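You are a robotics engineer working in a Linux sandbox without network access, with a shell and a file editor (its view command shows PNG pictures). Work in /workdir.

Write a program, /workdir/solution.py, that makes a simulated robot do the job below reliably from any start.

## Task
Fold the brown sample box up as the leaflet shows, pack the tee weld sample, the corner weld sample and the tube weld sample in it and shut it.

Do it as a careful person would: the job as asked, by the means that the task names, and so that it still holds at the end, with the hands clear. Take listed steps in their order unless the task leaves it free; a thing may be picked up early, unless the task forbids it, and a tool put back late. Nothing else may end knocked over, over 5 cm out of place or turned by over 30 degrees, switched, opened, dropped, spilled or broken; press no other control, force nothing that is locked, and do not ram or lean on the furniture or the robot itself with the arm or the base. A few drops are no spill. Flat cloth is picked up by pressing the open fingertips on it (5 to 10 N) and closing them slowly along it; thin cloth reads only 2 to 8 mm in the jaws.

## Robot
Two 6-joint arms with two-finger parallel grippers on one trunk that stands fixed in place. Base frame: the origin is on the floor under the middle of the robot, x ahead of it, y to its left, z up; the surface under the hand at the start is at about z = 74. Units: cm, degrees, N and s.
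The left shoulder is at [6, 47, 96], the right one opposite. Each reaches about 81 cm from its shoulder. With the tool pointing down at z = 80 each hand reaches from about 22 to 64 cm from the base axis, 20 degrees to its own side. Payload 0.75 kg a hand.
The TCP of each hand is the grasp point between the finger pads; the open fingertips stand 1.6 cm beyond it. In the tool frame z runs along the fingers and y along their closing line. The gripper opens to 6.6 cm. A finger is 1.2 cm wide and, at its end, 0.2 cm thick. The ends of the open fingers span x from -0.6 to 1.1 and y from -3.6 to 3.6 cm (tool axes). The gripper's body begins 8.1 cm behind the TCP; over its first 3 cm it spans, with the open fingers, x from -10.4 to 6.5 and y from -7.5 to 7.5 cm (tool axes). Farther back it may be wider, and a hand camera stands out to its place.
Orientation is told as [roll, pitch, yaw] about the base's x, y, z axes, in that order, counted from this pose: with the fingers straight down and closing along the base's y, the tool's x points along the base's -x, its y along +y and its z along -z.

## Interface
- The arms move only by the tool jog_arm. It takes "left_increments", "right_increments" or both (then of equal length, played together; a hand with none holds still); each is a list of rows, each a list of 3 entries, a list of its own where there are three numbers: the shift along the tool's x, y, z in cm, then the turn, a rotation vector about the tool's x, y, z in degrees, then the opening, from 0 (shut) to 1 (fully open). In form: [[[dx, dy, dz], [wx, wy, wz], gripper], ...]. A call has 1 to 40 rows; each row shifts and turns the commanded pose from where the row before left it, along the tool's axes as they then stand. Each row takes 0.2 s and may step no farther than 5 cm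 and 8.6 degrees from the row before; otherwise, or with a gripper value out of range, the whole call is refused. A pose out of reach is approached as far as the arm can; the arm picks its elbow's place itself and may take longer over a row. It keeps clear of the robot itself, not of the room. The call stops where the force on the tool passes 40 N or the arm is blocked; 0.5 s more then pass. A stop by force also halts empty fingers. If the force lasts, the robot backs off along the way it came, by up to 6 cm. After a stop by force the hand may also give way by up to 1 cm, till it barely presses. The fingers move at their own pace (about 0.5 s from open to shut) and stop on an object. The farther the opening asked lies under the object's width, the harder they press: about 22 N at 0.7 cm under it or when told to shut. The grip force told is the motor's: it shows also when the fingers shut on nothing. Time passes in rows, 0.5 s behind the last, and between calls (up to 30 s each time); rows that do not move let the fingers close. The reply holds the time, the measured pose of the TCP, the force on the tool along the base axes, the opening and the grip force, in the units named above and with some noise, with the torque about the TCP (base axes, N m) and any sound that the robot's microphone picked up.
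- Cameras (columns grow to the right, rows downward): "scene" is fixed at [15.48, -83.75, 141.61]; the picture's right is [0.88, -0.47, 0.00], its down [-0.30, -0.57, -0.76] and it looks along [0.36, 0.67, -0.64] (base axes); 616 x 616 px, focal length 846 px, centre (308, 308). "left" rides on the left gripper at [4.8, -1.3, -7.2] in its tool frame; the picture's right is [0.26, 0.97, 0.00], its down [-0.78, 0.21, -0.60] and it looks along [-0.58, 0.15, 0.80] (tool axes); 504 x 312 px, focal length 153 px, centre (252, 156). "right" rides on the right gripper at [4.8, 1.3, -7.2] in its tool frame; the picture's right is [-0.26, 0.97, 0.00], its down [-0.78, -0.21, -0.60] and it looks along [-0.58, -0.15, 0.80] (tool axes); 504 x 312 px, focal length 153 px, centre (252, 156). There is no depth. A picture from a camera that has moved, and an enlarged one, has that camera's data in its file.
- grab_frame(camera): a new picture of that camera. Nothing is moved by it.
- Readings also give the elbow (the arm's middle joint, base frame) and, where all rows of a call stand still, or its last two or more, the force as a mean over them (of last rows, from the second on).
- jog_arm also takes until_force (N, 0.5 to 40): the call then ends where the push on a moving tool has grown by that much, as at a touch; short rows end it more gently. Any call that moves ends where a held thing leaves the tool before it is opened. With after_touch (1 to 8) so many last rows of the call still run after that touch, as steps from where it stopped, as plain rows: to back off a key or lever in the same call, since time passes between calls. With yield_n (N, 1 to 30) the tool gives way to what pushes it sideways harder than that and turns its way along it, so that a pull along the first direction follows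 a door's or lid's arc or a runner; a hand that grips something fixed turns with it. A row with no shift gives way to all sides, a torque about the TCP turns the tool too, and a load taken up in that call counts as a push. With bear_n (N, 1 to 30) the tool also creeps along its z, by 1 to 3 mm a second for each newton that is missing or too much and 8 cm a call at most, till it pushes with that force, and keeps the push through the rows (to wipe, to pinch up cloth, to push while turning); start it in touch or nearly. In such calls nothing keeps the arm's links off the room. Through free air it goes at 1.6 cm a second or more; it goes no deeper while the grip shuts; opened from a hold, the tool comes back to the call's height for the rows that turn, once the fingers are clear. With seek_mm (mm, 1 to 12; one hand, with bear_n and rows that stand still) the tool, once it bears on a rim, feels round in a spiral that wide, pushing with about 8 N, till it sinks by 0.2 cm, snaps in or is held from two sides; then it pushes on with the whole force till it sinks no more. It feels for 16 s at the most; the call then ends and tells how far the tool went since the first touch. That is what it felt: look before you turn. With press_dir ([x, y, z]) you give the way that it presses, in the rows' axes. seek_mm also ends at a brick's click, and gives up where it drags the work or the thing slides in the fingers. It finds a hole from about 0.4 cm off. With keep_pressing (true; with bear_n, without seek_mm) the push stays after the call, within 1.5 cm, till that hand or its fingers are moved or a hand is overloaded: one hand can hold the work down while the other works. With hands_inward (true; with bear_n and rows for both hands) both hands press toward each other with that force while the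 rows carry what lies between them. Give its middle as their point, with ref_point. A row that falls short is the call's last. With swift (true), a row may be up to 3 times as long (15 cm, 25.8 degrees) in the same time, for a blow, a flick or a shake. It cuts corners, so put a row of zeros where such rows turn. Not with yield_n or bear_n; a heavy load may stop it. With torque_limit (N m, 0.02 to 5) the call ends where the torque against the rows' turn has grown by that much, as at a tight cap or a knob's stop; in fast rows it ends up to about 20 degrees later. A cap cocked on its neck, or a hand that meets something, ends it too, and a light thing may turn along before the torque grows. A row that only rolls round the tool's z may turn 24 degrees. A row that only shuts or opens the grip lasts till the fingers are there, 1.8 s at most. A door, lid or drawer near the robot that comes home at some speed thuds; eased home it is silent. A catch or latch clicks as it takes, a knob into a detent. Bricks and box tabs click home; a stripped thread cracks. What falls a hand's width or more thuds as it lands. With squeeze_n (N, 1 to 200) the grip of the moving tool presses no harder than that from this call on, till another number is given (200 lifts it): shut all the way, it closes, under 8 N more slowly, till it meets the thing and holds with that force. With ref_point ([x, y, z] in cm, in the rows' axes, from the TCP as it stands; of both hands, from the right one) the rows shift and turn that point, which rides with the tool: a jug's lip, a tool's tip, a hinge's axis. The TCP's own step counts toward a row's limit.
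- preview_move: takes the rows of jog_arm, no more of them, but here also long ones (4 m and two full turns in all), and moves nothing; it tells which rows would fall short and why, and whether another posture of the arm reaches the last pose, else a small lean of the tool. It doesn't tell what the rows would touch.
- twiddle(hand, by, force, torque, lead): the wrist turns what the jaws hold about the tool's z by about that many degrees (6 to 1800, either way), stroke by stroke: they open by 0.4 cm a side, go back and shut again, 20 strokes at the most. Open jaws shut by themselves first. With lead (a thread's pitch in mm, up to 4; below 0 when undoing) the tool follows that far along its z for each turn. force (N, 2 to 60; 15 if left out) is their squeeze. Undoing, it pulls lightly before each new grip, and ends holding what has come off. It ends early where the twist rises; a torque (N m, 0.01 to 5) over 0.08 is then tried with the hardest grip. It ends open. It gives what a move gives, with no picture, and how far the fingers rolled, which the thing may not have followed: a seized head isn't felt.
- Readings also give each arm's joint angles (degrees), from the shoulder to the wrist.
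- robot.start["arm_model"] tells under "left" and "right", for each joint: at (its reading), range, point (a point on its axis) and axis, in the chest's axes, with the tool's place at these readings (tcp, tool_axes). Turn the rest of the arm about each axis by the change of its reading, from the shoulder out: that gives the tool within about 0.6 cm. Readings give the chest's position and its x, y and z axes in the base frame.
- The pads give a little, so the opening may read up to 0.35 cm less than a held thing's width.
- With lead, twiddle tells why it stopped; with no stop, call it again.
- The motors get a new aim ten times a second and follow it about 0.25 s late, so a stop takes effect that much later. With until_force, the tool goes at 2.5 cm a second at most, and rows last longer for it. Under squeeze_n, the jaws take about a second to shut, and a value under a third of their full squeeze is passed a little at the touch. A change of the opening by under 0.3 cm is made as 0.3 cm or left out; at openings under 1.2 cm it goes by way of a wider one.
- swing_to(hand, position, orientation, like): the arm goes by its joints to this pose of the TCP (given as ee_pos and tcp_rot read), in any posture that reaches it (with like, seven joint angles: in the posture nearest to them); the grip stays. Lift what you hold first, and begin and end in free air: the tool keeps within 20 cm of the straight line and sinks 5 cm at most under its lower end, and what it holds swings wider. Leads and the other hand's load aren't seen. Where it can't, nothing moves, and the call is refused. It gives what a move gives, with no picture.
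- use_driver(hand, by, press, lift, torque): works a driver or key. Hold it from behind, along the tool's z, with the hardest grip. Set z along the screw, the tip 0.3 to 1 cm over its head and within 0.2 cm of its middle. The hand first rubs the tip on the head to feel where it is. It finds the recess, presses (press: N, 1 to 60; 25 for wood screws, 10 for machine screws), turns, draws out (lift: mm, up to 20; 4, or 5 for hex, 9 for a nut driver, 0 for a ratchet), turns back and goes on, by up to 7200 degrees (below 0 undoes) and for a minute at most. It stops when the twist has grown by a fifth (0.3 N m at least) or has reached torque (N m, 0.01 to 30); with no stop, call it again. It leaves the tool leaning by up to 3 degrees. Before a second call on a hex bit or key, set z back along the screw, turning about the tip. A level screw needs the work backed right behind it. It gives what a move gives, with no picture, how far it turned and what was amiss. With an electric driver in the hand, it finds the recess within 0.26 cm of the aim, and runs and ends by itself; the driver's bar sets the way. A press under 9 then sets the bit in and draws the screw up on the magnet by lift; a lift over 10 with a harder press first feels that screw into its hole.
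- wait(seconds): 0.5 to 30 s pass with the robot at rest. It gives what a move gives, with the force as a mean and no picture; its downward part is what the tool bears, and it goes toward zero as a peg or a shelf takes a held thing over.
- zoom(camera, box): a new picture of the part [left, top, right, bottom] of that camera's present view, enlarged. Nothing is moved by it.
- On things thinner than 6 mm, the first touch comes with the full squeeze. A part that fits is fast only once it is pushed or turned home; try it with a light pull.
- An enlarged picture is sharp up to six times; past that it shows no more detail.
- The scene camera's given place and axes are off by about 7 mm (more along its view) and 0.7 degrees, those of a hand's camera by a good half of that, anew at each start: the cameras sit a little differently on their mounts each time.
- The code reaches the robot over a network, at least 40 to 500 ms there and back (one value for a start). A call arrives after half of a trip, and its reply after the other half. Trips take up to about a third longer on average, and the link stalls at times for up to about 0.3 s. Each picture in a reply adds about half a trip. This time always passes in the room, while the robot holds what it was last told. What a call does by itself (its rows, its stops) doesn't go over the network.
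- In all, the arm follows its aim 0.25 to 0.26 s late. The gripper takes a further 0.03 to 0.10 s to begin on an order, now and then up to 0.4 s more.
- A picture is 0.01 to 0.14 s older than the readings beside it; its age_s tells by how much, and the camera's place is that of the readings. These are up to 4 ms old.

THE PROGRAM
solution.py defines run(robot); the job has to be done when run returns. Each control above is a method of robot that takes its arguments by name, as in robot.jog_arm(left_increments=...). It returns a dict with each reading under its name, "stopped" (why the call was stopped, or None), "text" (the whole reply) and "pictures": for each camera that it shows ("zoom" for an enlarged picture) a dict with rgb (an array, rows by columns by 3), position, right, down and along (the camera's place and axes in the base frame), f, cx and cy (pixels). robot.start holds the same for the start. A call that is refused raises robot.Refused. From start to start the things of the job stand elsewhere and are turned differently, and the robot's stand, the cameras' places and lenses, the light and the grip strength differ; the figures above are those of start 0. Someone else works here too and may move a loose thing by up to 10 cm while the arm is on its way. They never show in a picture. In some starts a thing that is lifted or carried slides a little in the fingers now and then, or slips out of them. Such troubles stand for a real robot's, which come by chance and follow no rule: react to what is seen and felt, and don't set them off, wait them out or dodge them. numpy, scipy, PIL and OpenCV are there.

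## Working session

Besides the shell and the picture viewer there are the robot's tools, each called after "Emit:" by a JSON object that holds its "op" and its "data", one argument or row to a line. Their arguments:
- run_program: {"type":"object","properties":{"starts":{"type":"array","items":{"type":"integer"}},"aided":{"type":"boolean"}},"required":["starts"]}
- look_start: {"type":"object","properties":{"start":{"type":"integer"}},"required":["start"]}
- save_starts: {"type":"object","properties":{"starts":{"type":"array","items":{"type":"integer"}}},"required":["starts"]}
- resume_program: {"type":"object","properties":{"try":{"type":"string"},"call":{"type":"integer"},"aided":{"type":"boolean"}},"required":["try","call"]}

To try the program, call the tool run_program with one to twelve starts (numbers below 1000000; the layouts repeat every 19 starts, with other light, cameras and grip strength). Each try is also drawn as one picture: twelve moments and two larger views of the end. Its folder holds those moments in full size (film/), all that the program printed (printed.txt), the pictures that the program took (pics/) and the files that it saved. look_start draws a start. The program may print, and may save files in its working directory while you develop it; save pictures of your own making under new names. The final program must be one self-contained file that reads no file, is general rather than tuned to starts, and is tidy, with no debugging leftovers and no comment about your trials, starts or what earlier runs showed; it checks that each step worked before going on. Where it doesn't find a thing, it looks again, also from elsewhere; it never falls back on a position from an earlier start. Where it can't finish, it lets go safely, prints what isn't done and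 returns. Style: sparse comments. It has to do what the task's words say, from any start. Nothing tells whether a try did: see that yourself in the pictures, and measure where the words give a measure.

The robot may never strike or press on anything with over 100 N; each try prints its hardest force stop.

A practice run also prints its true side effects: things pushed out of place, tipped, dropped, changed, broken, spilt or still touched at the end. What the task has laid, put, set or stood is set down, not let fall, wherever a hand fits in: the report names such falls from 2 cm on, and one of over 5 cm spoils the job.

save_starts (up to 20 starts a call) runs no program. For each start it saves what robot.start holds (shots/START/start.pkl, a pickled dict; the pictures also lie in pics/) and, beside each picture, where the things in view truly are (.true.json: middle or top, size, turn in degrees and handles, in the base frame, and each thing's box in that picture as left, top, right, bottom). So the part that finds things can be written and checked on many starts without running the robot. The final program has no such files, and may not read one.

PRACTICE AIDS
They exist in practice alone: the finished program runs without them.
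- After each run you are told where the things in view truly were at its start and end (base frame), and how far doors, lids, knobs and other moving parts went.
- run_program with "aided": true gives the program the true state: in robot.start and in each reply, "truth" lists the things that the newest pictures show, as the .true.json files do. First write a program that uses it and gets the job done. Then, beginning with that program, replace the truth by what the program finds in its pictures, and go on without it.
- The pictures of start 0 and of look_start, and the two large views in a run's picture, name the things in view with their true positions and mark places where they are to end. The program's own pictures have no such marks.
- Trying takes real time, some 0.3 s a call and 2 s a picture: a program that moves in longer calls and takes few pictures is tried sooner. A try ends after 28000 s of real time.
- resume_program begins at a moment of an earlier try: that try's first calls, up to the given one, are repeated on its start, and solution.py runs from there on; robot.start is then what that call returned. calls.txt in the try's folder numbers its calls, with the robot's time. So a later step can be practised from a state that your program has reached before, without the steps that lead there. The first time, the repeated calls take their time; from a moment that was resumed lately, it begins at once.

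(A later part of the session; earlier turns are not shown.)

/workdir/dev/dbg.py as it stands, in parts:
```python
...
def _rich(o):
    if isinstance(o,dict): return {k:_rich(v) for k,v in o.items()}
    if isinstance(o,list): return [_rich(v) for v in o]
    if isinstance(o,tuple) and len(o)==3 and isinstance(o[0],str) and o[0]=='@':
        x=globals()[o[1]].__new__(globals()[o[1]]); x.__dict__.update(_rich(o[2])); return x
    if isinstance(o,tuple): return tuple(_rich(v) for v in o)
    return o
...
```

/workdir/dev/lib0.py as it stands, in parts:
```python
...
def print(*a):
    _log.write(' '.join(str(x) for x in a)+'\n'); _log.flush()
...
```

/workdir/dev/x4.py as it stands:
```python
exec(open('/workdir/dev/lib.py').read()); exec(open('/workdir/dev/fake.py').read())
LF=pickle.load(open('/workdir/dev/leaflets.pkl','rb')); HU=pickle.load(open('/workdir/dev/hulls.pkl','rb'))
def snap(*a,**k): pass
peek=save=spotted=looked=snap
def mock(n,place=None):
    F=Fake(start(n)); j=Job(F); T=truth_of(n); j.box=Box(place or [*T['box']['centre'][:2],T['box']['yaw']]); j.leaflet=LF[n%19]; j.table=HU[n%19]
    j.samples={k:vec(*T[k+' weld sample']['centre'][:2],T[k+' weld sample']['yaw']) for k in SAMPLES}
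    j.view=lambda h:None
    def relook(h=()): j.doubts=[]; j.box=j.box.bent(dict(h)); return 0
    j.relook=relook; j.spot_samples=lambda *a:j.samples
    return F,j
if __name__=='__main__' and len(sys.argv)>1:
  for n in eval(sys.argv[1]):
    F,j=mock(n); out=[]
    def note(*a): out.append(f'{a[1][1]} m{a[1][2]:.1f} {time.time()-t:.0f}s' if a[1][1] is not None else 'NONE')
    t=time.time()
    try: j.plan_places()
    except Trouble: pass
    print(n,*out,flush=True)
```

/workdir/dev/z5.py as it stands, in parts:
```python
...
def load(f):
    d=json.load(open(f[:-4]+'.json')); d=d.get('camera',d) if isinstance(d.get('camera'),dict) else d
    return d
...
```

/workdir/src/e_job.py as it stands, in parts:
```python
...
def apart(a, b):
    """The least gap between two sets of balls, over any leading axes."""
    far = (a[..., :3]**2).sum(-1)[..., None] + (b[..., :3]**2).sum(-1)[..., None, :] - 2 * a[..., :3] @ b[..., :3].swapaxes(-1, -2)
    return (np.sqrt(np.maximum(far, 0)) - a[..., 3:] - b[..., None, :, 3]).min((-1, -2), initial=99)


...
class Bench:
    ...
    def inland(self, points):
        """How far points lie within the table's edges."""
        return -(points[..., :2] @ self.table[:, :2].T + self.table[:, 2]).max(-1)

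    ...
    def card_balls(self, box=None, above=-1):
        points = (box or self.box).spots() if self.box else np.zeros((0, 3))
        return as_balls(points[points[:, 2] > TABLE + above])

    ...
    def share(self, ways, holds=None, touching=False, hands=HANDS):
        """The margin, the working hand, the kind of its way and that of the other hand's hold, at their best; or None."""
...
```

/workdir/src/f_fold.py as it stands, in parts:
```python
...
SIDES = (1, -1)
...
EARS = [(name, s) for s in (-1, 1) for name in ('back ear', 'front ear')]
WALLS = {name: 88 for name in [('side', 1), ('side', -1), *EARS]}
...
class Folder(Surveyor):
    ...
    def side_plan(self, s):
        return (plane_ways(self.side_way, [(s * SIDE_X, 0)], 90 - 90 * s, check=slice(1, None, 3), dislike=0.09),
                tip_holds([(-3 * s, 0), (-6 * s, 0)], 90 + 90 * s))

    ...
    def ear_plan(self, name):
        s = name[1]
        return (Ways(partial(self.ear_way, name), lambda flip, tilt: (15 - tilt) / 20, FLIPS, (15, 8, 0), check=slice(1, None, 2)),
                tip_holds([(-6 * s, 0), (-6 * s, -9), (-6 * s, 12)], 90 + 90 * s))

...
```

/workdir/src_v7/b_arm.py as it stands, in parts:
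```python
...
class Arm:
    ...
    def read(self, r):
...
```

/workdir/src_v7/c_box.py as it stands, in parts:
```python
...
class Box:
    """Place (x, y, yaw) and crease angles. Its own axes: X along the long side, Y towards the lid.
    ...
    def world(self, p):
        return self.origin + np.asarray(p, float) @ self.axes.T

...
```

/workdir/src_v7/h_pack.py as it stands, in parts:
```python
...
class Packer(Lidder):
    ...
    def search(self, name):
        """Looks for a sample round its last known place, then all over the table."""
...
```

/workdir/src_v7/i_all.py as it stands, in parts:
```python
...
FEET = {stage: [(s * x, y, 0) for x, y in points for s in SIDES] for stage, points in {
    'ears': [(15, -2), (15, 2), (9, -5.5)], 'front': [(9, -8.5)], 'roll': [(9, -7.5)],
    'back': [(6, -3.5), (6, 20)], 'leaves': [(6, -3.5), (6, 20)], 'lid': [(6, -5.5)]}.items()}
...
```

View /tmp/m.png

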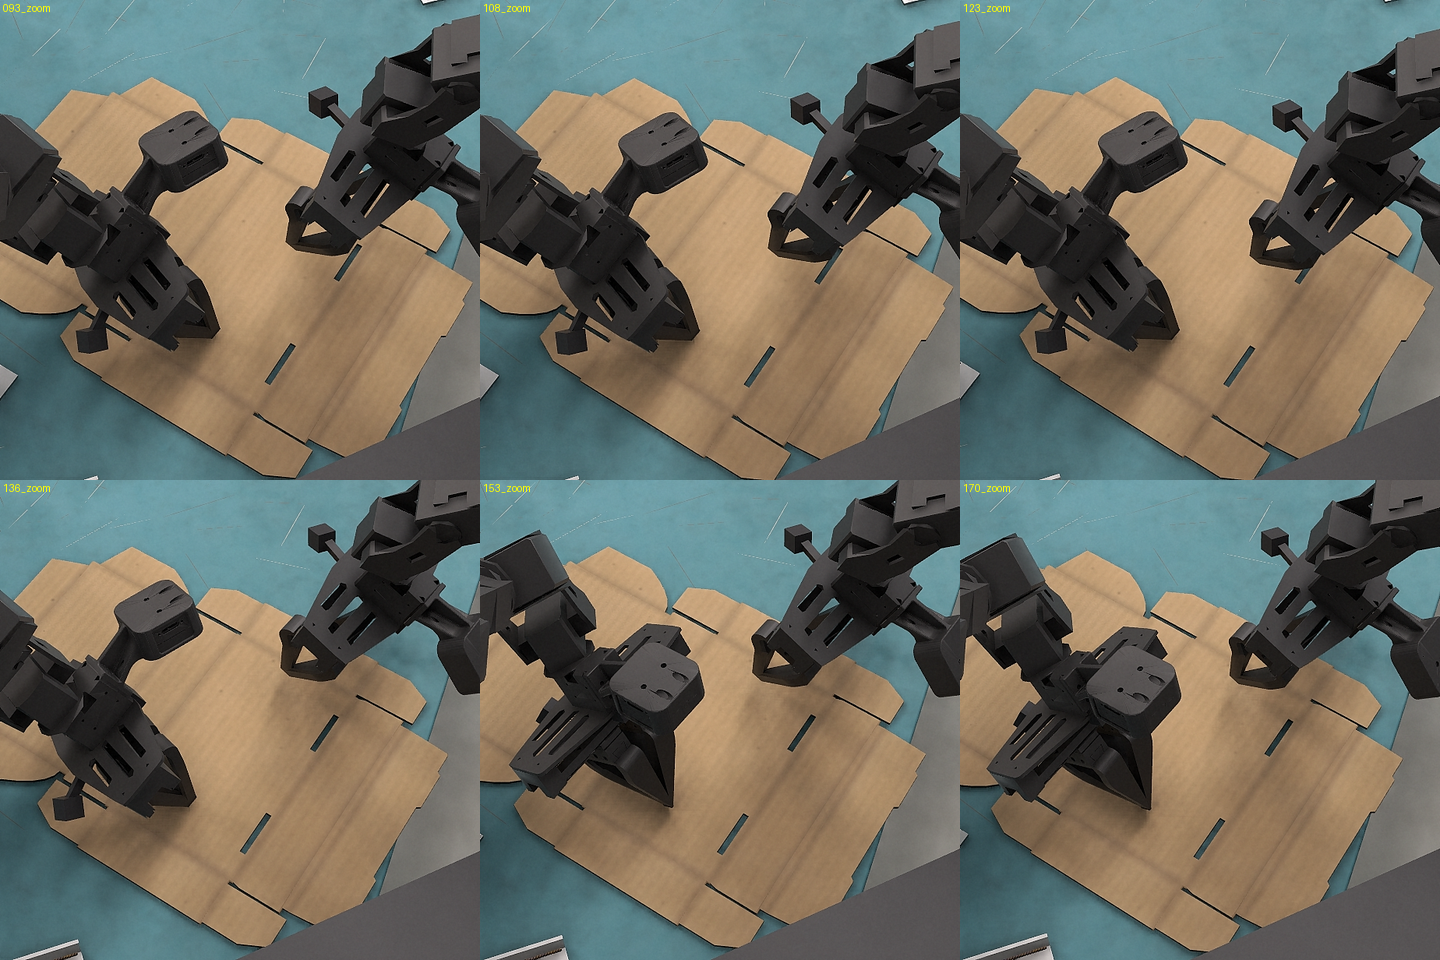

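```bash
cd /workdir && cat > dev/x34.py <<'E'
import sys,re,glob,collections
rows=[]
for pat in sys.argv[1:]:
  for r in sorted(glob.glob('runs/%s_*'%pat)):
    try: L=open(r+'/log.txt').read().split('\n')
    except: continue
    for i,l in enumerate(L):
        m=re.match(r'STEP fold a side up (\d)',l)
        if not m: continue
        blk=[]
        for k in L[i+1:]:
            if k.startswith(('STEP','CHECK')): break
            blk.append(k)
        t='\n'.join(blk)
        s=re.search(r"share \(\(([\d.]+)\), '(\w+)', \(Plane\(\((-?[\d.]+)\), (-?\d), (-?\d+)\)",t)
        e=re.search(r'table (\S+) (\S+) edge \[\s*(\S+)\s+(\S+?)\s*\]',t)
        if not s: continue
        side='rs' if float(s.group(3))>0 else 'ls'
        li=re.search(r'lifted(.*)',t); ang=None
        if li:
            a=re.search(side+r'=-?\d+/(-?\d+)',li.group(1)); ang=int(a.group(1)) if a else 0
        err=re.search(r'look.*?\[([^\]]*)\] err\[([^\]]*)\]',t)
        pk=re.search(r'peak (\S+) (\S+) .*?'+side+r'=-?\d+/(\d+)',t)
        fin=re.findall(r'look.*?'+side+r'=(-?\d+)/(\d+)',t)
        st=re.search(r'STOP \d+ stopped in row (\d+) \((\w+) hand\): (.{18})',t)
        print(r[5:],m.group(1),s.group(2)[0],side,'f%2s t%3s'%(s.group(4),s.group(5)),e and 'tab %s d %s u %s z %s'%e.groups(),'lift',ang,'at',err and ' '.join(err.group(1).split()),'pk',pk and pk.groups(),'fin',fin[-1] if pk and fin else '',st.groups() if st else '')
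E
python3 dev/x34.py 099 104 109 > /tmp/x34.txt; wc -l /tmp/x34.txt; cut -c1-150 /tmp/x34.txt | sed 's/_start/ /; s/None//g; s/tab //; s/[(),'"'"']//g'
```

```text
113 /tmp/x34.txt
099 69 0 r rs f-1 t  0 -0.17 d 0.65 u 4.03 z -0.14 lift 1 at 38.6 -5.1 -39.7 pk  fin  
099 69 1 r rs f-1 t  0 -0.17 d 0.65 u 3.82 z -0.11 lift 99 at 38. -4.6 -39.1 pk 155.08 12 158 fin 89 88 
099 69 0 l ls f-1 t  0 -0.16 d 0.65 u 4.1 z -0.15 lift 51 at 37.8 -4.6 -39.1 pk 148.15 8 153 fin 86 91 
099 70 0 r rs f-1 t  0 0.12 d 0.65 u 4.14 z 0.08 lift 54 at 39.4 -6.4 -45.3 pk 150.38 12 153 fin 91 90 
099 70 0 l ls f 1 t  0 0.29 d 0.65 u 2.77 z 0.31 lift 0 at 39. -6.2 -45.5 pk  fin  
099 70 1 l ls f 1 t  0 0.02 d 0.65 u 4.34 z 0.03 lift 29 at 39.2 -6.2 -45. pk  fin  
099 70 2 l ls f 1 t  0  lift  at 40.2 -7.4 -45.7 pk  fin  5 left the force on the t
099 70 3 l ls f 1 t  0 0.02 d 0.65 u 3.6 z 0.02 lift  at 40.2 -7.5 -46. pk  fin  6 right the force on the t
099 70 4 l ls f 1 t  0  lift  at 40.9 -8. -47.3 pk  fin  6 right the force on the t
099 70 5 l ls f 1 t  0 0.03 d 0.65 u 3.84 z 0.05 lift 67 at 39.3 -6.7 -43.2 pk 156.84 10 159 fin 91 90 
099 71 0 r rs f-1 t  0 0.24 d 0.65 u 0.24 z 0.25 lift 0 at 37.5 -4.8 -46.9 pk  fin  
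099 71 1 r rs f-1 t  0 -0.03 d 0.65 u 3.87 z -0. lift 81 at 37.3 -4.7 -46.6 pk 149.91 10 152 fin 94 92 
099 71 0 l ls f-1 t  0 -0.01 d 0.65 u 3.94 z -0.04 lift 42 at 36.9 -4.4 -47. pk 156.0 10 158 fin 89 89 
099 72 0 r rs f-1 t  0 -0.05 d 0.65 u 4.05 z -0.04 lift 71 at 37.2 -5.1 -49.1 pk 154.56 12 158 fin 92 89 
099 72 0 l ls f-1 t  0 -0.01 d 0.63 u 3.78 z -0. lift 34 at 36.9 -4.6 -48.4 pk  fin  
099 72 1 l ls f-1 t  0 -0.0 d 0.65 u 3.56 z 0.01 lift 60 at 37.2 -5.2 -49.1 pk 155.12 10 157 fin 92 90 
099 73 0 r rs f-1 t  0 -0.16 d 0.65 u 3.85 z -0.17 lift 0 at 38.5 -4.7 -52. pk  fin  
099 73 1 r rs f-1 t  0 -0.17 d 0.65 u 3.9 z -0.17 lift 7 at 38.1 -4.4 -52.2 pk  fin  
099 73 2 r rs f-1 t  0 -0.2 d 0.65 u 3.84 z -0.17 lift 114 at 38.1 -4.3 -52.2 pk 152.99 10 157 fin 90 88 
099 73 0 l ls f-1 t  0 0.11 d 0.65 u 4.13 z 0.11 lift 39 at 38. -4.2 -52.2 pk 149.26 8 155 fin 89 95 
099 74 0 r rs f-1 t  0 -0.32 d 0.65 u 3.97 z -0.24 lift 60 at 37.4 -5.3 -41.7 pk 154.42 14 158 fin 92 90 
099 74 0 l ls f-1 t  0 0.04 d 0.65 u 4.1 z 0.02 lift 54 at 36.9 -4.9 -41.7 pk 148.15 8 150 fin 96 94 
099 75 0 r rs f-1 t  0 -0.27 d 0.65 u 3.93 z -0.19 lift 4 at 39.7 -0.5 -58. pk  fin  
099 75 1 r rs f-1 t  0 -0.27 d 0.65 u 3.76 z -0.22 lift 104 at 39.5 -0.1 -57.1 pk 155.68 10 158 fin 92 89 
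099 75 0 l ls f-1 t  0 0.09 d 0.6 u 4.07 z 0.08 lift 29 at 39.4 0.3 -57.1 pk  fin  
099 75 1 l ls f-1 t  0 0.08 d 0.62 u 3.73 z 0.07 lift 65 at 39.9 -0.4 -57.3 pk 152.6 8 158 fin 99 93 
099 76 0 r rs f-1 t  0 -0.08 d 0.65 u 4.37 z -0.07 lift 60 at 37.6 -4.7 317. pk 150.91 14 153 fin 89 87 
099 76 0 l ls f-1 t  0 -0.25 d 0.63 u 4.08 z -0.26 lift 40 at 37. -4.3 317.2 pk 149.24 10 152 fin 84 90 
099 77 0 r rs f-1 t  0 0.08 d 0.65 u 3.94 z 0.09 lift 60 at 37.8 -4.6 -41.1 pk 148.02 10 149 fin 92 90 
099 77 0 l ls f-1 t  0 -0.0 d 0.64 u 3.87 z 0.01 lift 44 at 37.4 -4.2 -41.2 pk 148.07 8 151 fin 88 94 
099 78 0 r rs f-1 t  0 0.28 d 0.65 u 4.03 z 0.26 lift 65 at 37.4 -4.9 -41.1 pk 152.4 10 153 fin 96 94 
099 78 0 l ls f 1 t  0 -0.04 d 0.63 u 3.78 z -0.04 lift 35 at 36.9 -4.5 -41.1 pk 151.99 10 154 fin 87 88 
099 79 0 r rs f-1 t 10 0.32 d 0.65 u 0.38 z 0.35 lift 0 at 37.5 -4.9 -43.4 pk  fin  
099 79 1 r rs f-1 t 10 0.06 d 0.65 u 4.17 z 0.04 lift 76 at 37.5 -4.7 -43.5 pk 156.27 12 159 fin 93 89 
099 79 0 l ls f 1 t  0 -0.06 d 0.65 u 3.98 z -0.05 lift 43 at 37.4 -4.3 -42.7 pk 153.32 10 155 fin 91 93 
099 80 0 r rs f-1 t  0 -0.09 d 0.65 u 4.13 z -0.09 lift 3 at 37.3 -5.1 317.1 pk  fin  
099 80 1 r rs f-1 t  0 -0.13 d 0.65 u 4.05 z -0.08 lift 100 at 36.9 -4.9 317.2 pk 152.53 12 158 fin 93 93 
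099 80 0 l ls f-1 t  0 0.09 d 0.65 u 3.92 z 0.08 lift 39 at 36.8 -4.7 317.8 pk 151.72 8 157 fin 94 92 
104 200 0 r rs f-1 t  0 -0.04 d 0.65 u 3.92 z -0.03 lift 87 at 39.1 -2. -53.6 pk 152.99 10 158 fin 90 88 
104 200 0 l ls f-1 t  0 0.35 d 0.65 u 3.08 z 0.34 lift 0 at 38.8 -1.5 -53.9 pk  fin  
104 200 1 l ls f-1 t  0 0.06 d 0.63 u 4.11 z 0.08 lift 30 at 39.4 -1.4 -55.1 pk 156.19 10 159 fin 91 92 
104 201 0 r rs f-1 t  0 -0.03 d 0.65 u 3.95 z -0. lift 70 at 39. -4.9 -47.7 pk 153.94 12 158 fin 90 88 
104 201 0 l ls f-1 t  0 0.07 d 0.65 u 3.94 z 0.07 lift 42 at 38.8 -4.2 -46. pk 149.48 8 154 fin 96 93 
104 202 0 r rs f-1 t  0 -0.12 d 0.65 u 3.93 z -0.09 lift 8 at 38.8 -5.5 -38.3 pk  fin  
104 202 1 r rs f-1 t  0 -0.14 d 0.65 u 3.77 z -0.08 lift 96 at 38.3 -5. -37.7 pk 152.49 12 156 fin 91 88 
104 202 0 l ls f-1 t  0 -0.06 d 0.65 u 4.02 z -0.05 lift 57 at 38.1 -4.8 -37.7 pk 148.68 8 152 fin 85 95 
104 203 0 r rs f-1 t  0 0.3 d 0.65 u -0.37 z 0.32 lift 0 at 39.5 -6.3 -43.8 pk  fin  
104 203 1 r rs f-1 t  0 0.03 d 0.65 u 4.02 z 0.05 lift 84 at 39.1 -6. -43.1 pk 153.94 12 158 fin 95 93 
104 203 0 l ls f-1 t  0 -0.07 d 0.65 u 3.82 z -0.05 lift 10 at 38.7 -5.7 -42.3 pk  fin  
104 203 1 l ls f-1 t  0 -0.05 d 0.65 u 3.85 z -0.08 lift 63 at 39.8 -6.7 -42.4 pk 150.95 10 153 fin 87 91 
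104 204 0 r rs f-1 t  0 0.3 d 0.65 u -0.87 z 0.36 lift 0 at 37.4 -5.1 -45.6 pk  fin  
104 204 1 r rs f-1 t  0 0.04 d 0.65 u 3.91 z 0.05 lift 65 at 37.3 -4.9 -45.4 pk 149.33 12 153 fin 95 92 
104 204 0 l ls f-1 t  0 -0.07 d 0.65 u 3.94 z -0.06 lift 34 at 37. -4.5 -45.8 pk  fin  
104 204 1 l ls f-1 t  0 -0.06 d 0.65 u 3.84 z -0.08 lift 67 at 37.4 -5.2 -45.8 pk 149.29 8 152 fin 79 94 
104 205 0 r rs f-1 t  0 -0.04 d 0.65 u 4.12 z -0.02 lift 63 at 37.3 -4.9 -50.1 pk 154.81 14 159 fin 93 90 
104 205 0 l ls f-1 t  0 -0.03 d 0.62 u 3.8 z -0.03 lift 34 at 36.9 -4.4 -49.9 pk 148.4 8 151 fin 83 91 
104 206 0 r rs f-1 t  0 -0.03 d 0.65 u 4.18 z -0.02 lift 78 at 38.6 -4.7 -49.8 pk 150.5 10 155 fin 92 90 
104 206 0 l ls f-1 t  0 0.02 d 0.65 u 3.9 z 0.05 lift 35 at 38. -4.3 -50.3 pk 148.54 8 155 fin 94 94 
104 207 0 r rs f-1 t  0 -0.24 d 0.65 u 3.97 z -0.17 lift 52 at 37.5 -5.3 -41.6 pk 153.55 12 158 fin 88 88 
104 207 0 l ls f-1 t  0 0.09 d 0.65 u 4.09 z 0.09 lift 10 at 37.1 -5.1 -42.1 pk 156.79 10 159 fin 86 91 
104 208 0 r rs f-1 t  0 -0.12 d 0.65 u 3.93 z -0.11 lift 2 at 40.9 -3.3 -53.5 pk  fin  
104 208 1 r rs f-1 t  0 -0.14 d 0.65 u 3.88 z -0.08 lift 109 at 40.6 -2.9 -53.4 pk 151.46 12 154 fin 93 94 
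104 208 0 l ls f-1 t  0 0.07 d 0.65 u 4.04 z 0.07 lift 43 at 40.5 -2.7 -53.6 pk 151.0 8 155 fin 84 94 
104 209 0 r rs f-1 t  0 -0.16 d 0.65 u 4.2 z -0.16 lift 64 at 37.6 -4.9 313.7 pk 151.36 12 156 fin 92 88 
104 209 0 l ls f-1 t  0 -0.15 d 0.63 u 4. z -0.13 lift 34 at 37.1 -4.6 312.9 pk 149.05 10 150 fin 84 86 
104 210 0 r rs f-1 t  0 0.05 d 0.65 u 4.05 z 0.03 lift 68 at 37.6 -4.7 -42.3 pk 149.32 12 151 fin 96 93 
104 210 0 l ls f-1 t  0 0.05 d 0.64 u 3.81 z 0.04 lift 36 at 37.1 -4.3 -43.1 pk 152.46 10 154 fin 97 93 
104 211 0 r rs f-1 t  0 -0.07 d 0.65 u 4.01 z -0.06 lift 61 at 38.1 -5.1 -39.8 pk 148.47 12 150 fin 87 86 
104 211 0 l ls f 1 t  0 0.31 d 0.65 u 2.73 z 0.37 lift 0 at 37.4 -4.7 -39.2 pk  fin  
104 211 1 l ls f 1 t  0 0.02 d 0.64 u 3.9 z 0.07 lift 46 at 37.6 -5. -39.4 pk 153.16 10 156 fin 90 91 
109 200 0 r rs f-1 t  0 -0.13 d 0.65 u 4.01 z -0.09 lift 97 at 39.2 -2.2 -54.4 pk 155.52 12 158 fin 94 91 
109 200 0 l ls f 1 t  0 0.07 d 0.63 u 3.91 z 0.08 lift 32 at 38.9 -1.6 -53.9 pk  fin  
109 200 1 l ls f 1 t  0 0.07 d 0.64 u 3.98 z 0.1 lift 65 at 39.4 -2.4 -53.7 pk 154.78 10 159 fin 87 91 
109 204 0 r rs f-1 t  0 -0.02 d 0.65 u 3.99 z -0.01 lift 73 at 37.6 -4.8 -45.5 pk 156.12 14 159 fin 94 90 
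109 204 0 l ls f-1 t  0 -0.06 d 0.64 u 4.1 z -0.05 lift 37 at 37.2 -4.5 -45.2 pk  fin  
109 204 1 l ls f-1 t  0 -0.07 d 0.65 u 3.8 z -0.07 lift  at 37.9 -5.4 -45.2 pk  fin  7 right the force on the t
109 204 2 l ls f-1 t  0  lift  at 38.1 -5.7 -46.1 pk 154.01 10 153 fin 90 91 
109 205 0 r rs f-1 t  0 -0.1 d 0.65 u 4.03 z -0.06 lift 61 at 37.7 -5.1 -50.2 pk 150.7 12 154 fin 90 87 
109 205 0 l ls f-1 t  0 -0.06 d 0.63 u 3.79 z -0.05 lift 33 at 37.1 -4.7 -50.6 pk  fin  
109 205 1 l ls f 1 t  0 -0.07 d 0.65 u 3.91 z -0.05 lift 65 at 37.6 -5.6 -50.1 pk 149.04 8 153 fin 89 91 
109 212 0 r rs f-1 t 10 0.41 d 0.65 u 0.04 z 0.43 lift 0 at 37.5 -4.5 -44.1 pk  fin  
109 212 1 r rs f-1 t 10 0.15 d 0.65 u 4.15 z 0.15 lift 7 at 37.4 -4.1 -44.2 pk  fin  
109 212 2 r rs f-1 t  0 0.04 d 0.65 u 4.03 z 0.02 lift 125 at 37.3 -3.8 -44. pk 156.35 10 159 fin 92 90 
109 212 0 l ls f 1 t  0 0.03 d 0.65 u 3.94 z 0.05 lift 36 at 37.4 -3.5 -42.9 pk 153.04 10 155 fin 92 93 
109 213 0 r rs f-1 t  0 -0.13 d 0.65 u 3.96 z -0.07 lift 55 at 37.3 -5. 316.7 pk 155.46 12 160 fin 95 91 
109 213 0 l ls f-1 t  0 0.09 d 0.65 u 3.86 z 0.07 lift 32 at 36.9 -4.7 316.9 pk 156.54 10 158 fin 93 90 
109 214 0 r rs f-1 t  0 -0.04 d 0.65 u 4.04 z 0.01 lift 4 at 37.8 -5.3 -40.3 pk  fin  
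109 214 1 r rs f-1 t  0 -0.02 d 0.65 u 3.8 z 0.03 lift 97 at 37.5 -5. -39.7 pk 154.03 12 158 fin 92 89 
109 214 0 l ls f-1 t  0 0.04 d 0.65 u 4.03 z 0.05 lift 40 at 37.4 -4.9 -39.2 pk 150.67 8 153 fin 96 93 
109 215 0 r rs f-1 t  0 0.12 d 0.65 u 0.17 z 0.18 lift 0 at 37.8 -4.8 -42.6 pk  fin  
109 215 1 r rs f-1 t  0 -0.05 d 0.65 u 3.86 z -0.1 lift 8 at 37.6 -4.6 -42.4 pk  fin  
109 215 2 r rs f-1 t  0 -0.12 d 0.65 u 3.74 z -0.09 lift 115 at 37.2 -4.5 -42.6 pk 156.08 10 158 fin 92 90 
109 215 0 l ls f-1 t  0 -0.02 d 0.65 u 4.28 z -0.02 lift 40 at 37.2 -4.3 -42.3 pk 150.9 8 157 fin 86 94 
109 216 0 r rs f-1 t  0 0.27 d 0.65 u 0.17 z 0.31 lift 0 at 39.1 -5.1 -48. pk  fin  
109 216 1 r rs f-1 t  0 0.02 d 0.65 u 4.08 z 0.02 lift 107 at 38.9 -5. -47.4 pk 149.54 10 156 fin 94 95 
109 216 0 l ls f-1 t  0 0.03 d 0.62 u 3.86 z -0.01 lift 39 at 38.6 -4.7 -47.7 pk 149.8 8 153 fin 89 91 
109 217 0 r rs f-1 t  0 0.12 d 0.65 u 4.15 z 0.13 lift 66 at 37.8 -5.3 -40.5 pk 153.6 10 153 fin 97 94 
109 217 0 l ls f-1 t  0 0.33 d 0.65 u 4.15 z 0.3 lift 0 at 37.3 -4.8 -40.1 pk  fin  
109 217 1 l ls f-1 t  0 0.05 d 0.65 u 3.98 z 0.05 lift 60 at 37.8 -5.7 -40.4 pk  fin  25 left the force on the t
109 218 0 r rs f 1 t  0 -0.18 d 0.65 u 4.15 z -0.13 lift 58 at 38.2 -8.3 -27.3 pk 155.08 14 159 fin 81 91 
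109 218 0 l ls f 1 t  0 0.12 d 0.65 u 1.13 z 0.11 lift 0 at 37.1 -7.8 -27.8 pk  fin  
109 218 1 l ls f 1 t  0 -0.17 d 0.65 u 4.14 z -0.16 lift 44 at 37.2 -8. -27.8 pk 157.59 12 159 fin 90 91 
109 219 0 r rs f 1 t 20 0.13 d 0.65 u 4.13 z 0.13 lift 0 at 36. 11.5 -56.1 pk  fin  
109 219 1 r rs f 1 t 20 0.14 d 0.65 u 3.97 z 0.14 lift 0 at 35.9 12. -56.2 pk  fin  
109 219 2 r rs f 1 t 20 0.11 d 0.65 u 3.97 z 0.12 lift 0 at 35.7 12.1 -56.8 pk  fin  
109 219 3 r rs f 1 t 20 0.12 d 0.65 u 3.94 z 0.11 lift  at 35.6 12.2 -57.1 pk  fin  7 right the arm was blocke
109 219 4 r rs f 1 t 20  lift  at 35.6 12.4 -56.8 pk  fin  6 right the arm was blocke
109 219 5 r rs f 1 t 20  lift  at 35.4 13. -56.5 pk  fin  6 right the arm was blocke
109 219 6 r rs f 1 t 20  lift  at 35.2 13.7 -56.5 pk  fin  6 right the arm was blocke
109 219 7 r rs f-1 t 20  lift  at 36.1 11.7 -53.6 pk  fin  6 right the arm was blocke
109 219 8 r rs f 1 t 20  lift  at 36. 12. -53.5 pk  fin  6 right the arm was blocke
109 220 0 r rs f-1 t  0 -0.05 d 0.65 u 3.97 z -0.04 lift 77 at 39. -4.8 -48.5 pk 148.3 12 152 fin 93 90 
109 220 0 l ls f-1 t  0 0.17 d 0.65 u 4.16 z 0.14 lift 44 at 38.8 -4.1 -46.4 pk 151.2 8 155 fin 96 95 
```

```bash
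cd /workdir && sed -n '/^def table_sides/,/^def sample_parts/p' src/d_sight.py; python3 - <<'E'
import pickle,numpy as np
np.set_printoptions(precision=2,suppress=True)
for r in ('109_start219','109_start200'):
    d=pickle.load(open(f'runs/{r}/ck_survey.pkl','rb'))['job']
    print(r); print(d['table']); print(d['places']); print(d['box'][2]['place'], d['leaflet'].mean(0))
E
python3 dev/mont.py 2 616 runs/109_start219/pics/000_scene.png runs/109_start200/pics/000_scene.png; ls runs/109_start219/pics | head -5
```

```text
def table_sides(views):
    """Unit normals and distances of the lines that bound the table, as far as it has been seen."""
    votes = []
    for view in views:
        tints = view.rgb / (view.rgb.sum(-1, keepdims=True) + 1)
        usual = np.median(np.r_[tints[view.table], [[0.2, 0.4, 0.4]]], 0)
        alike = view.table & (length(tints - usual) < 0.45 * length(usual - 1 / 3))
        unlike = ~view.table & ~view.card & (view.rgb.sum(-1) > 200)
        near = length(GRID - view.eye) < 3.5 * (view.eye[2] - TABLE)
        votes.append([from_above(view, kind) * near for kind in (alike, unlike)])
    alike, unlike = np.sum(votes, 0)
    seen = cv2.morphologyEx(((alike > 1.5) & (alike > unlike)).astype(np.uint8), cv2.MORPH_OPEN, np.ones((5, 5)))
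    _, labels, stats, _ = cv2.connectedComponentsWithStats(seen)
    return ConvexHull(GRID[(seen > 0) & (stats[labels, cv2.CC_STAT_AREA] > 400)][:, :2]).equations


def blank_guesses(views):
    """The likeliest place of the flat blank, and the likeliest with the lid the other way."""
    seen = sum(from_above(view, view.kind) for view in views)
    seen = np.pad(np.clip(seen, -1, 1), 54)
    cells = np.stack(np.meshgrid(*[np.arange(-54, 55) / 2] * 2, [0.], indexing='ij'), -1)[:, :, 0]
    guesses = []
    for yaw in range(0, 360, 4):
        shape = sum(panel.holds(cells @ rz(yaw)) for panel in PANELS.values()).clip(0, 1).astype(np.float32)
        score = cv2.matchTemplate(seen, 2 * shape - cv2.dilate(shape, np.ones((11, 11))), cv2.TM_CCORR)
        guesses.append((score.max(), *GRID[np.unravel_index(score.argmax(), score.shape)][:2], wrap(yaw)))
    best = max(guesses)
    return [Box(g[1:]) for g in (best, max(g for g in guesses if abs(wrap(g[3] - best[3])) > 120))]


def find_leaflet(views):
    """Balls that cover the leaflet's board, known by its two large drawings and its foot on the table."""
    across = np.arange(-20.5, 21, 0.5)
    drawn = (np.abs(across + 9.7) < 5) | (np.abs(across - 10.4) < 5)
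    rows = [('table', 0, -1.2, across), ('paper', 0, 0.9, across), ('brown', 4, 2.3, across[drawn]), ('paper', 4, 2.3, across[~drawn])]
    maps = [np.pad(np.max([from_above(v, getattr(v, kind), z) for v in views], 0), 44) for kind, z, _, _ in rows]
    best = (0.,)
    for yaw in range(-180, 1, 3):
        score = 1
        for seen, (_, _, back, line) in zip(maps, rows):
            cells = np.round(2 * np.c_[line, np.full(len(line), back)] @ rz(yaw)[:2, :2].T).astype(int) + 44
            kernel = np.zeros((89, 89), np.float32)
            kernel[tuple(cells.T)] = 1
            score = score * cv2.matchTemplate(seen, kernel / kernel.sum(), cv2.TM_CCORR)
        best = max(best, (score.max(), *GRID[np.unravel_index(score.argmax(), score.shape)], yaw))
    note('leaflet', np.round(best, 2))
    if best[0] < 0.15:
        return np.zeros((0, 4))
    face = np.array([(a, 0.5 * b + 2, 0.866 * b - 1) for a in np.linspace(-19, 19, 11) for b in np.linspace(1, 28, 8)])
    return np.c_[vec(*best[1:4]) + face @ rz(best[4]).T, np.full(len(face), 3.3)]


SAMPLES = {'tee': (3, 2, 0), 'corner': (3, 1.6, 1.45), 'tube': (2, 2, 0)}


def sample_parts(name):
109_start219
[[   0.45    0.89  -71.78]
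 [  -1.     -0.03   14.64]
 [  -0.71   -0.7    20.17]
 [   0.78   -0.62  -91.44]
 [   0.74   -0.67  -87.86]
 [  -0.     -1.    -43.  ]
 [   0.59   -0.81  -80.21]
 [   1.     -0.   -109.5 ]
 [   0.95    0.32 -103.97]
 [   0.71    0.71  -88.74]
 [   0.78    0.62  -94.02]
 [  -0.98   -0.22   18.71]
 [  -0.99   -0.16   17.76]
 [  -0.45   -0.89   -5.37]
 [  -0.59   -0.81    9.09]
 [  -1.      0.     13.5 ]
 [  -0.89    0.45  -12.07]
 [  -0.      1.    -60.5 ]
 [  -0.32    0.95  -50.12]
 [  -0.1     0.99  -56.4 ]]
{'ears': array([ 36. ,  11.5, -54. ]), 'front': array([ 43.5,   1.5, -52. ]), 'roll': array([ 39.5,   0.5, -44. ]), 'back': array([ 38.,   0., -36.]), 'leaves': array([ 35.5,   3. , -12. ]), 'lid': array([ 36.5,   0.5, -39. ])}
[ 40.53  13.37 -63.47] [60.82 42.69 85.56  3.3 ]
109_start200
[[   0.47    0.88  -70.22]
 [   1.     -0.   -109.5 ]
 [  -0.96   -0.26   18.81]
 [  -0.63   -0.77   12.52]
 [   0.75   -0.66  -87.98]
 [   0.71   -0.71  -84.85]
 [  -0.     -1.    -37.  ]
 [   0.42   -0.91  -62.03]
 [  -0.      1.    -58.5 ]
 [   0.84    0.54  -95.87]
 [   0.9     0.44  -99.05]
 [  -1.     -0.06   15.94]
 [  -1.     -0.07   16.14]
 [  -0.71   -0.7    19.47]
 [  -0.71   -0.71   19.09]
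 [  -1.      0.     13.  ]
 [  -0.99    0.16    4.19]]
{'ears': array([ 39.,  -2., -54.]), 'front': array([ 43.5,   1.5, -52. ]), 'roll': array([ 41.,  -1., -44.]), 'back': array([ 38.,   0., -36.]), 'leaves': array([ 35.5,   3. , -12. ]), 'lid': array([ 36.5,   0.5, -39. ])}
[ 40.63  13.19 -63.66] [59.32 41.19 85.56  3.3 ]
000_left.json
000_left.png
000_right.json
000_right.png
000_scene.json
```

View /tmp/m.png

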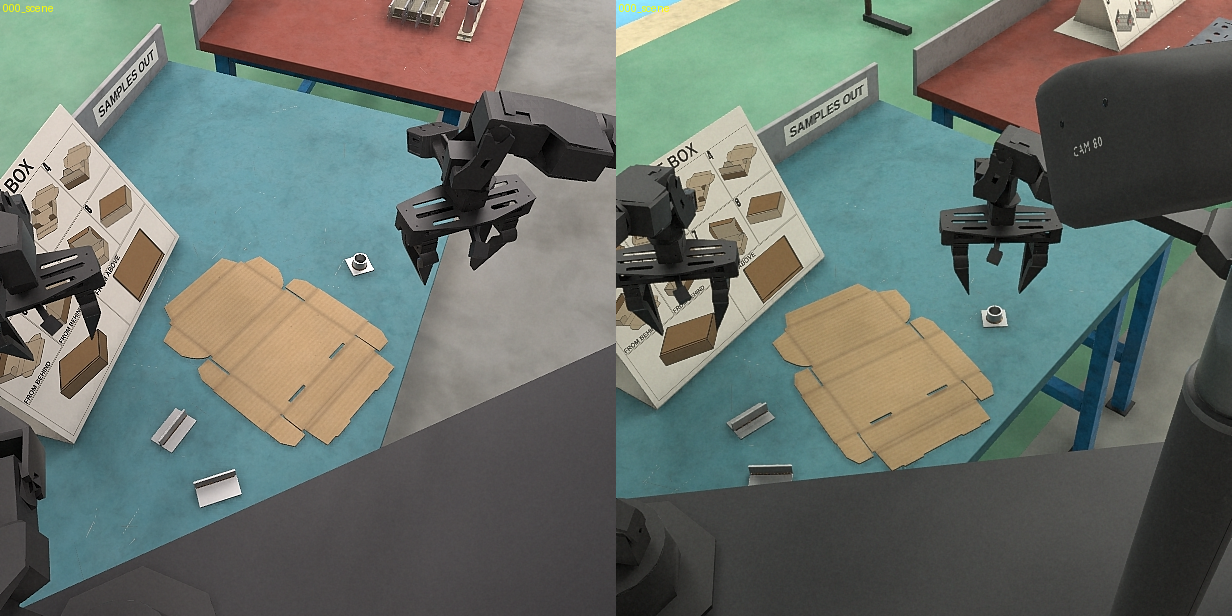

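```bash
cd /workdir && cat /tmp/c.py; sed -n 1,60p dev/x6.py
```

```text
import sys
args=sys.argv[1:]; sys.argv=sys.argv[:1]
exec(open('/workdir/dev/x4.py').read())
for n in eval(args[0]):
    F,j=mock(n); out=[]
    def note(*a): out.append(f'{a[1]} {a[2][1]} m{a[2][0]:.1f} {time.time()-t:.0f}s' if a[2][1] is not None else 'NONE')
    t=time.time()
    try: j.plan_places()
    except Trouble: pass
    print(n,*out,flush=True)
# whole job on the kinematic stand-in
import sys
args=sys.argv[1:]; sys.argv=sys.argv[:1]
exec(open('/workdir/dev/x4.py').read())
JAWS={k:(-1,v[1]) for k,v in JAWS.items()}
for n in eval(args[0]):
    F,j=mock(n); out=[]; t=time.time()
    def note(*a):
        if a[0].startswith('TROUBLE'): out.append(str(a[1:]))
        if len(args)>1: print(*a)
    def roll(orig=j.roll_front):
        orig(); j.box,j.locked=j.box.bent(TRAY),list(TRAY)
    j.roll_front=roll
    type(j).anchor=property(lambda s:None,lambda s,v:None)
    j.take_stock=lambda n:None; j.find_things=lambda:None; table_sides=lambda v:j.table
    try:
        for name,st in STAGES.items(): st(j); L=np.array(F.log); out.append(f'{F.clock:.0f}:{L.min(0)[1:].round(0).astype(int)}'); F.log=[]
    except Trouble as e: out.append('GAVE UP '+str(e))
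    print(n,f'{time.time()-t:.0f}s',*out,flush=True)
```

```bash
cd /workdir && cat dev/x4.py | head -70; cat > dev/x35.py <<'E'
import sys,pickle
args=sys.argv[1:]; sys.argv=sys.argv[:1]
exec(open('/workdir/dev/x4.py').read())
def load(run,ck='survey'):
    F,j=mock(10)
    d=pickle.load(open(f'/workdir/runs/{run}/ck_{ck}.pkl','rb'))
    j.__dict__.update(_rich(d['job'])); j.rig.arms=_rich(d['arms']); return j
if __name__=='__main__' and args:
    j=load(args[0]); angles={**WALLS, **dict.fromkeys(EARS, -30)}
    j.box=Box(j.box.place,angles)
    plans=[j.side_plan(s) for s in SIDES]+[j.ear_plan(n) for n in EARS]
    for yaw in (-42,-48,-54,-60,-66):
      for x in (37.5,39,40.5,42):
        for y in (-5,-2,1,4):
            j.box=Box((x,y,yaw),angles); ins=j.inland(j.box.world(FEET['ears']))
            if ins.min()<-3.5: continue
            c=[j.share(*p) for p in plans]
            print(x,y,yaw,'in',ins[:4].min().round(1),ins[4:].min().round(1),'leaf',apart(j.card_balls(), j.leaflet).round(0),[k and (round(float(k[0]),1),)+((k[2][0].tilt,) if i<2 else ()) for i,k in enumerate(c)],flush=True)
E
python3 dev/x35.py 109_start219
```

```text
exec(open('/workdir/dev/lib.py').read()); exec(open('/workdir/dev/fake.py').read())
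LF=pickle.load(open('/workdir/dev/leaflets.pkl','rb')); HU=pickle.load(open('/workdir/dev/hulls.pkl','rb'))
def snap(*a,**k): pass
peek=save=spotted=looked=snap
def mock(n,place=None):
    F=Fake(start(n)); j=Job(F); T=truth_of(n); j.box=Box(place or [*T['box']['centre'][:2],T['box']['yaw']]); j.leaflet=LF[n%19]; j.table=HU[n%19]
    j.samples={k:vec(*T[k+' weld sample']['centre'][:2],T[k+' weld sample']['yaw']) for k in SAMPLES}
    j.view=lambda h:None
    def relook(h=()): j.doubts=[]; j.box=j.box.bent(dict(h)); return 0
    j.relook=relook; j.spot_samples=lambda *a:j.samples
    return F,j
if __name__=='__main__' and len(sys.argv)>1:
  for n in eval(sys.argv[1]):
    F,j=mock(n); out=[]
    def note(*a): out.append(f'{a[1][1]} m{a[1][2]:.1f} {time.time()-t:.0f}s' if a[1][1] is not None else 'NONE')
    t=time.time()
    try: j.plan_places()
    except Trouble: pass
    print(n,*out,flush=True)Traceback (most recent call last):
  File "/workdir/dev/x35.py", line 9, in <module>
    j=load(args[0]); angles={**WALLS, **dict.fromkeys(EARS, -30)}
  File "/workdir/dev/x35.py", line 7, in load
    j.__dict__.update(_rich(d['job'])); j.rig.arms=_rich(d['arms']); return j
                      ^^^^^
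NameError: name '_rich' is not defined
```

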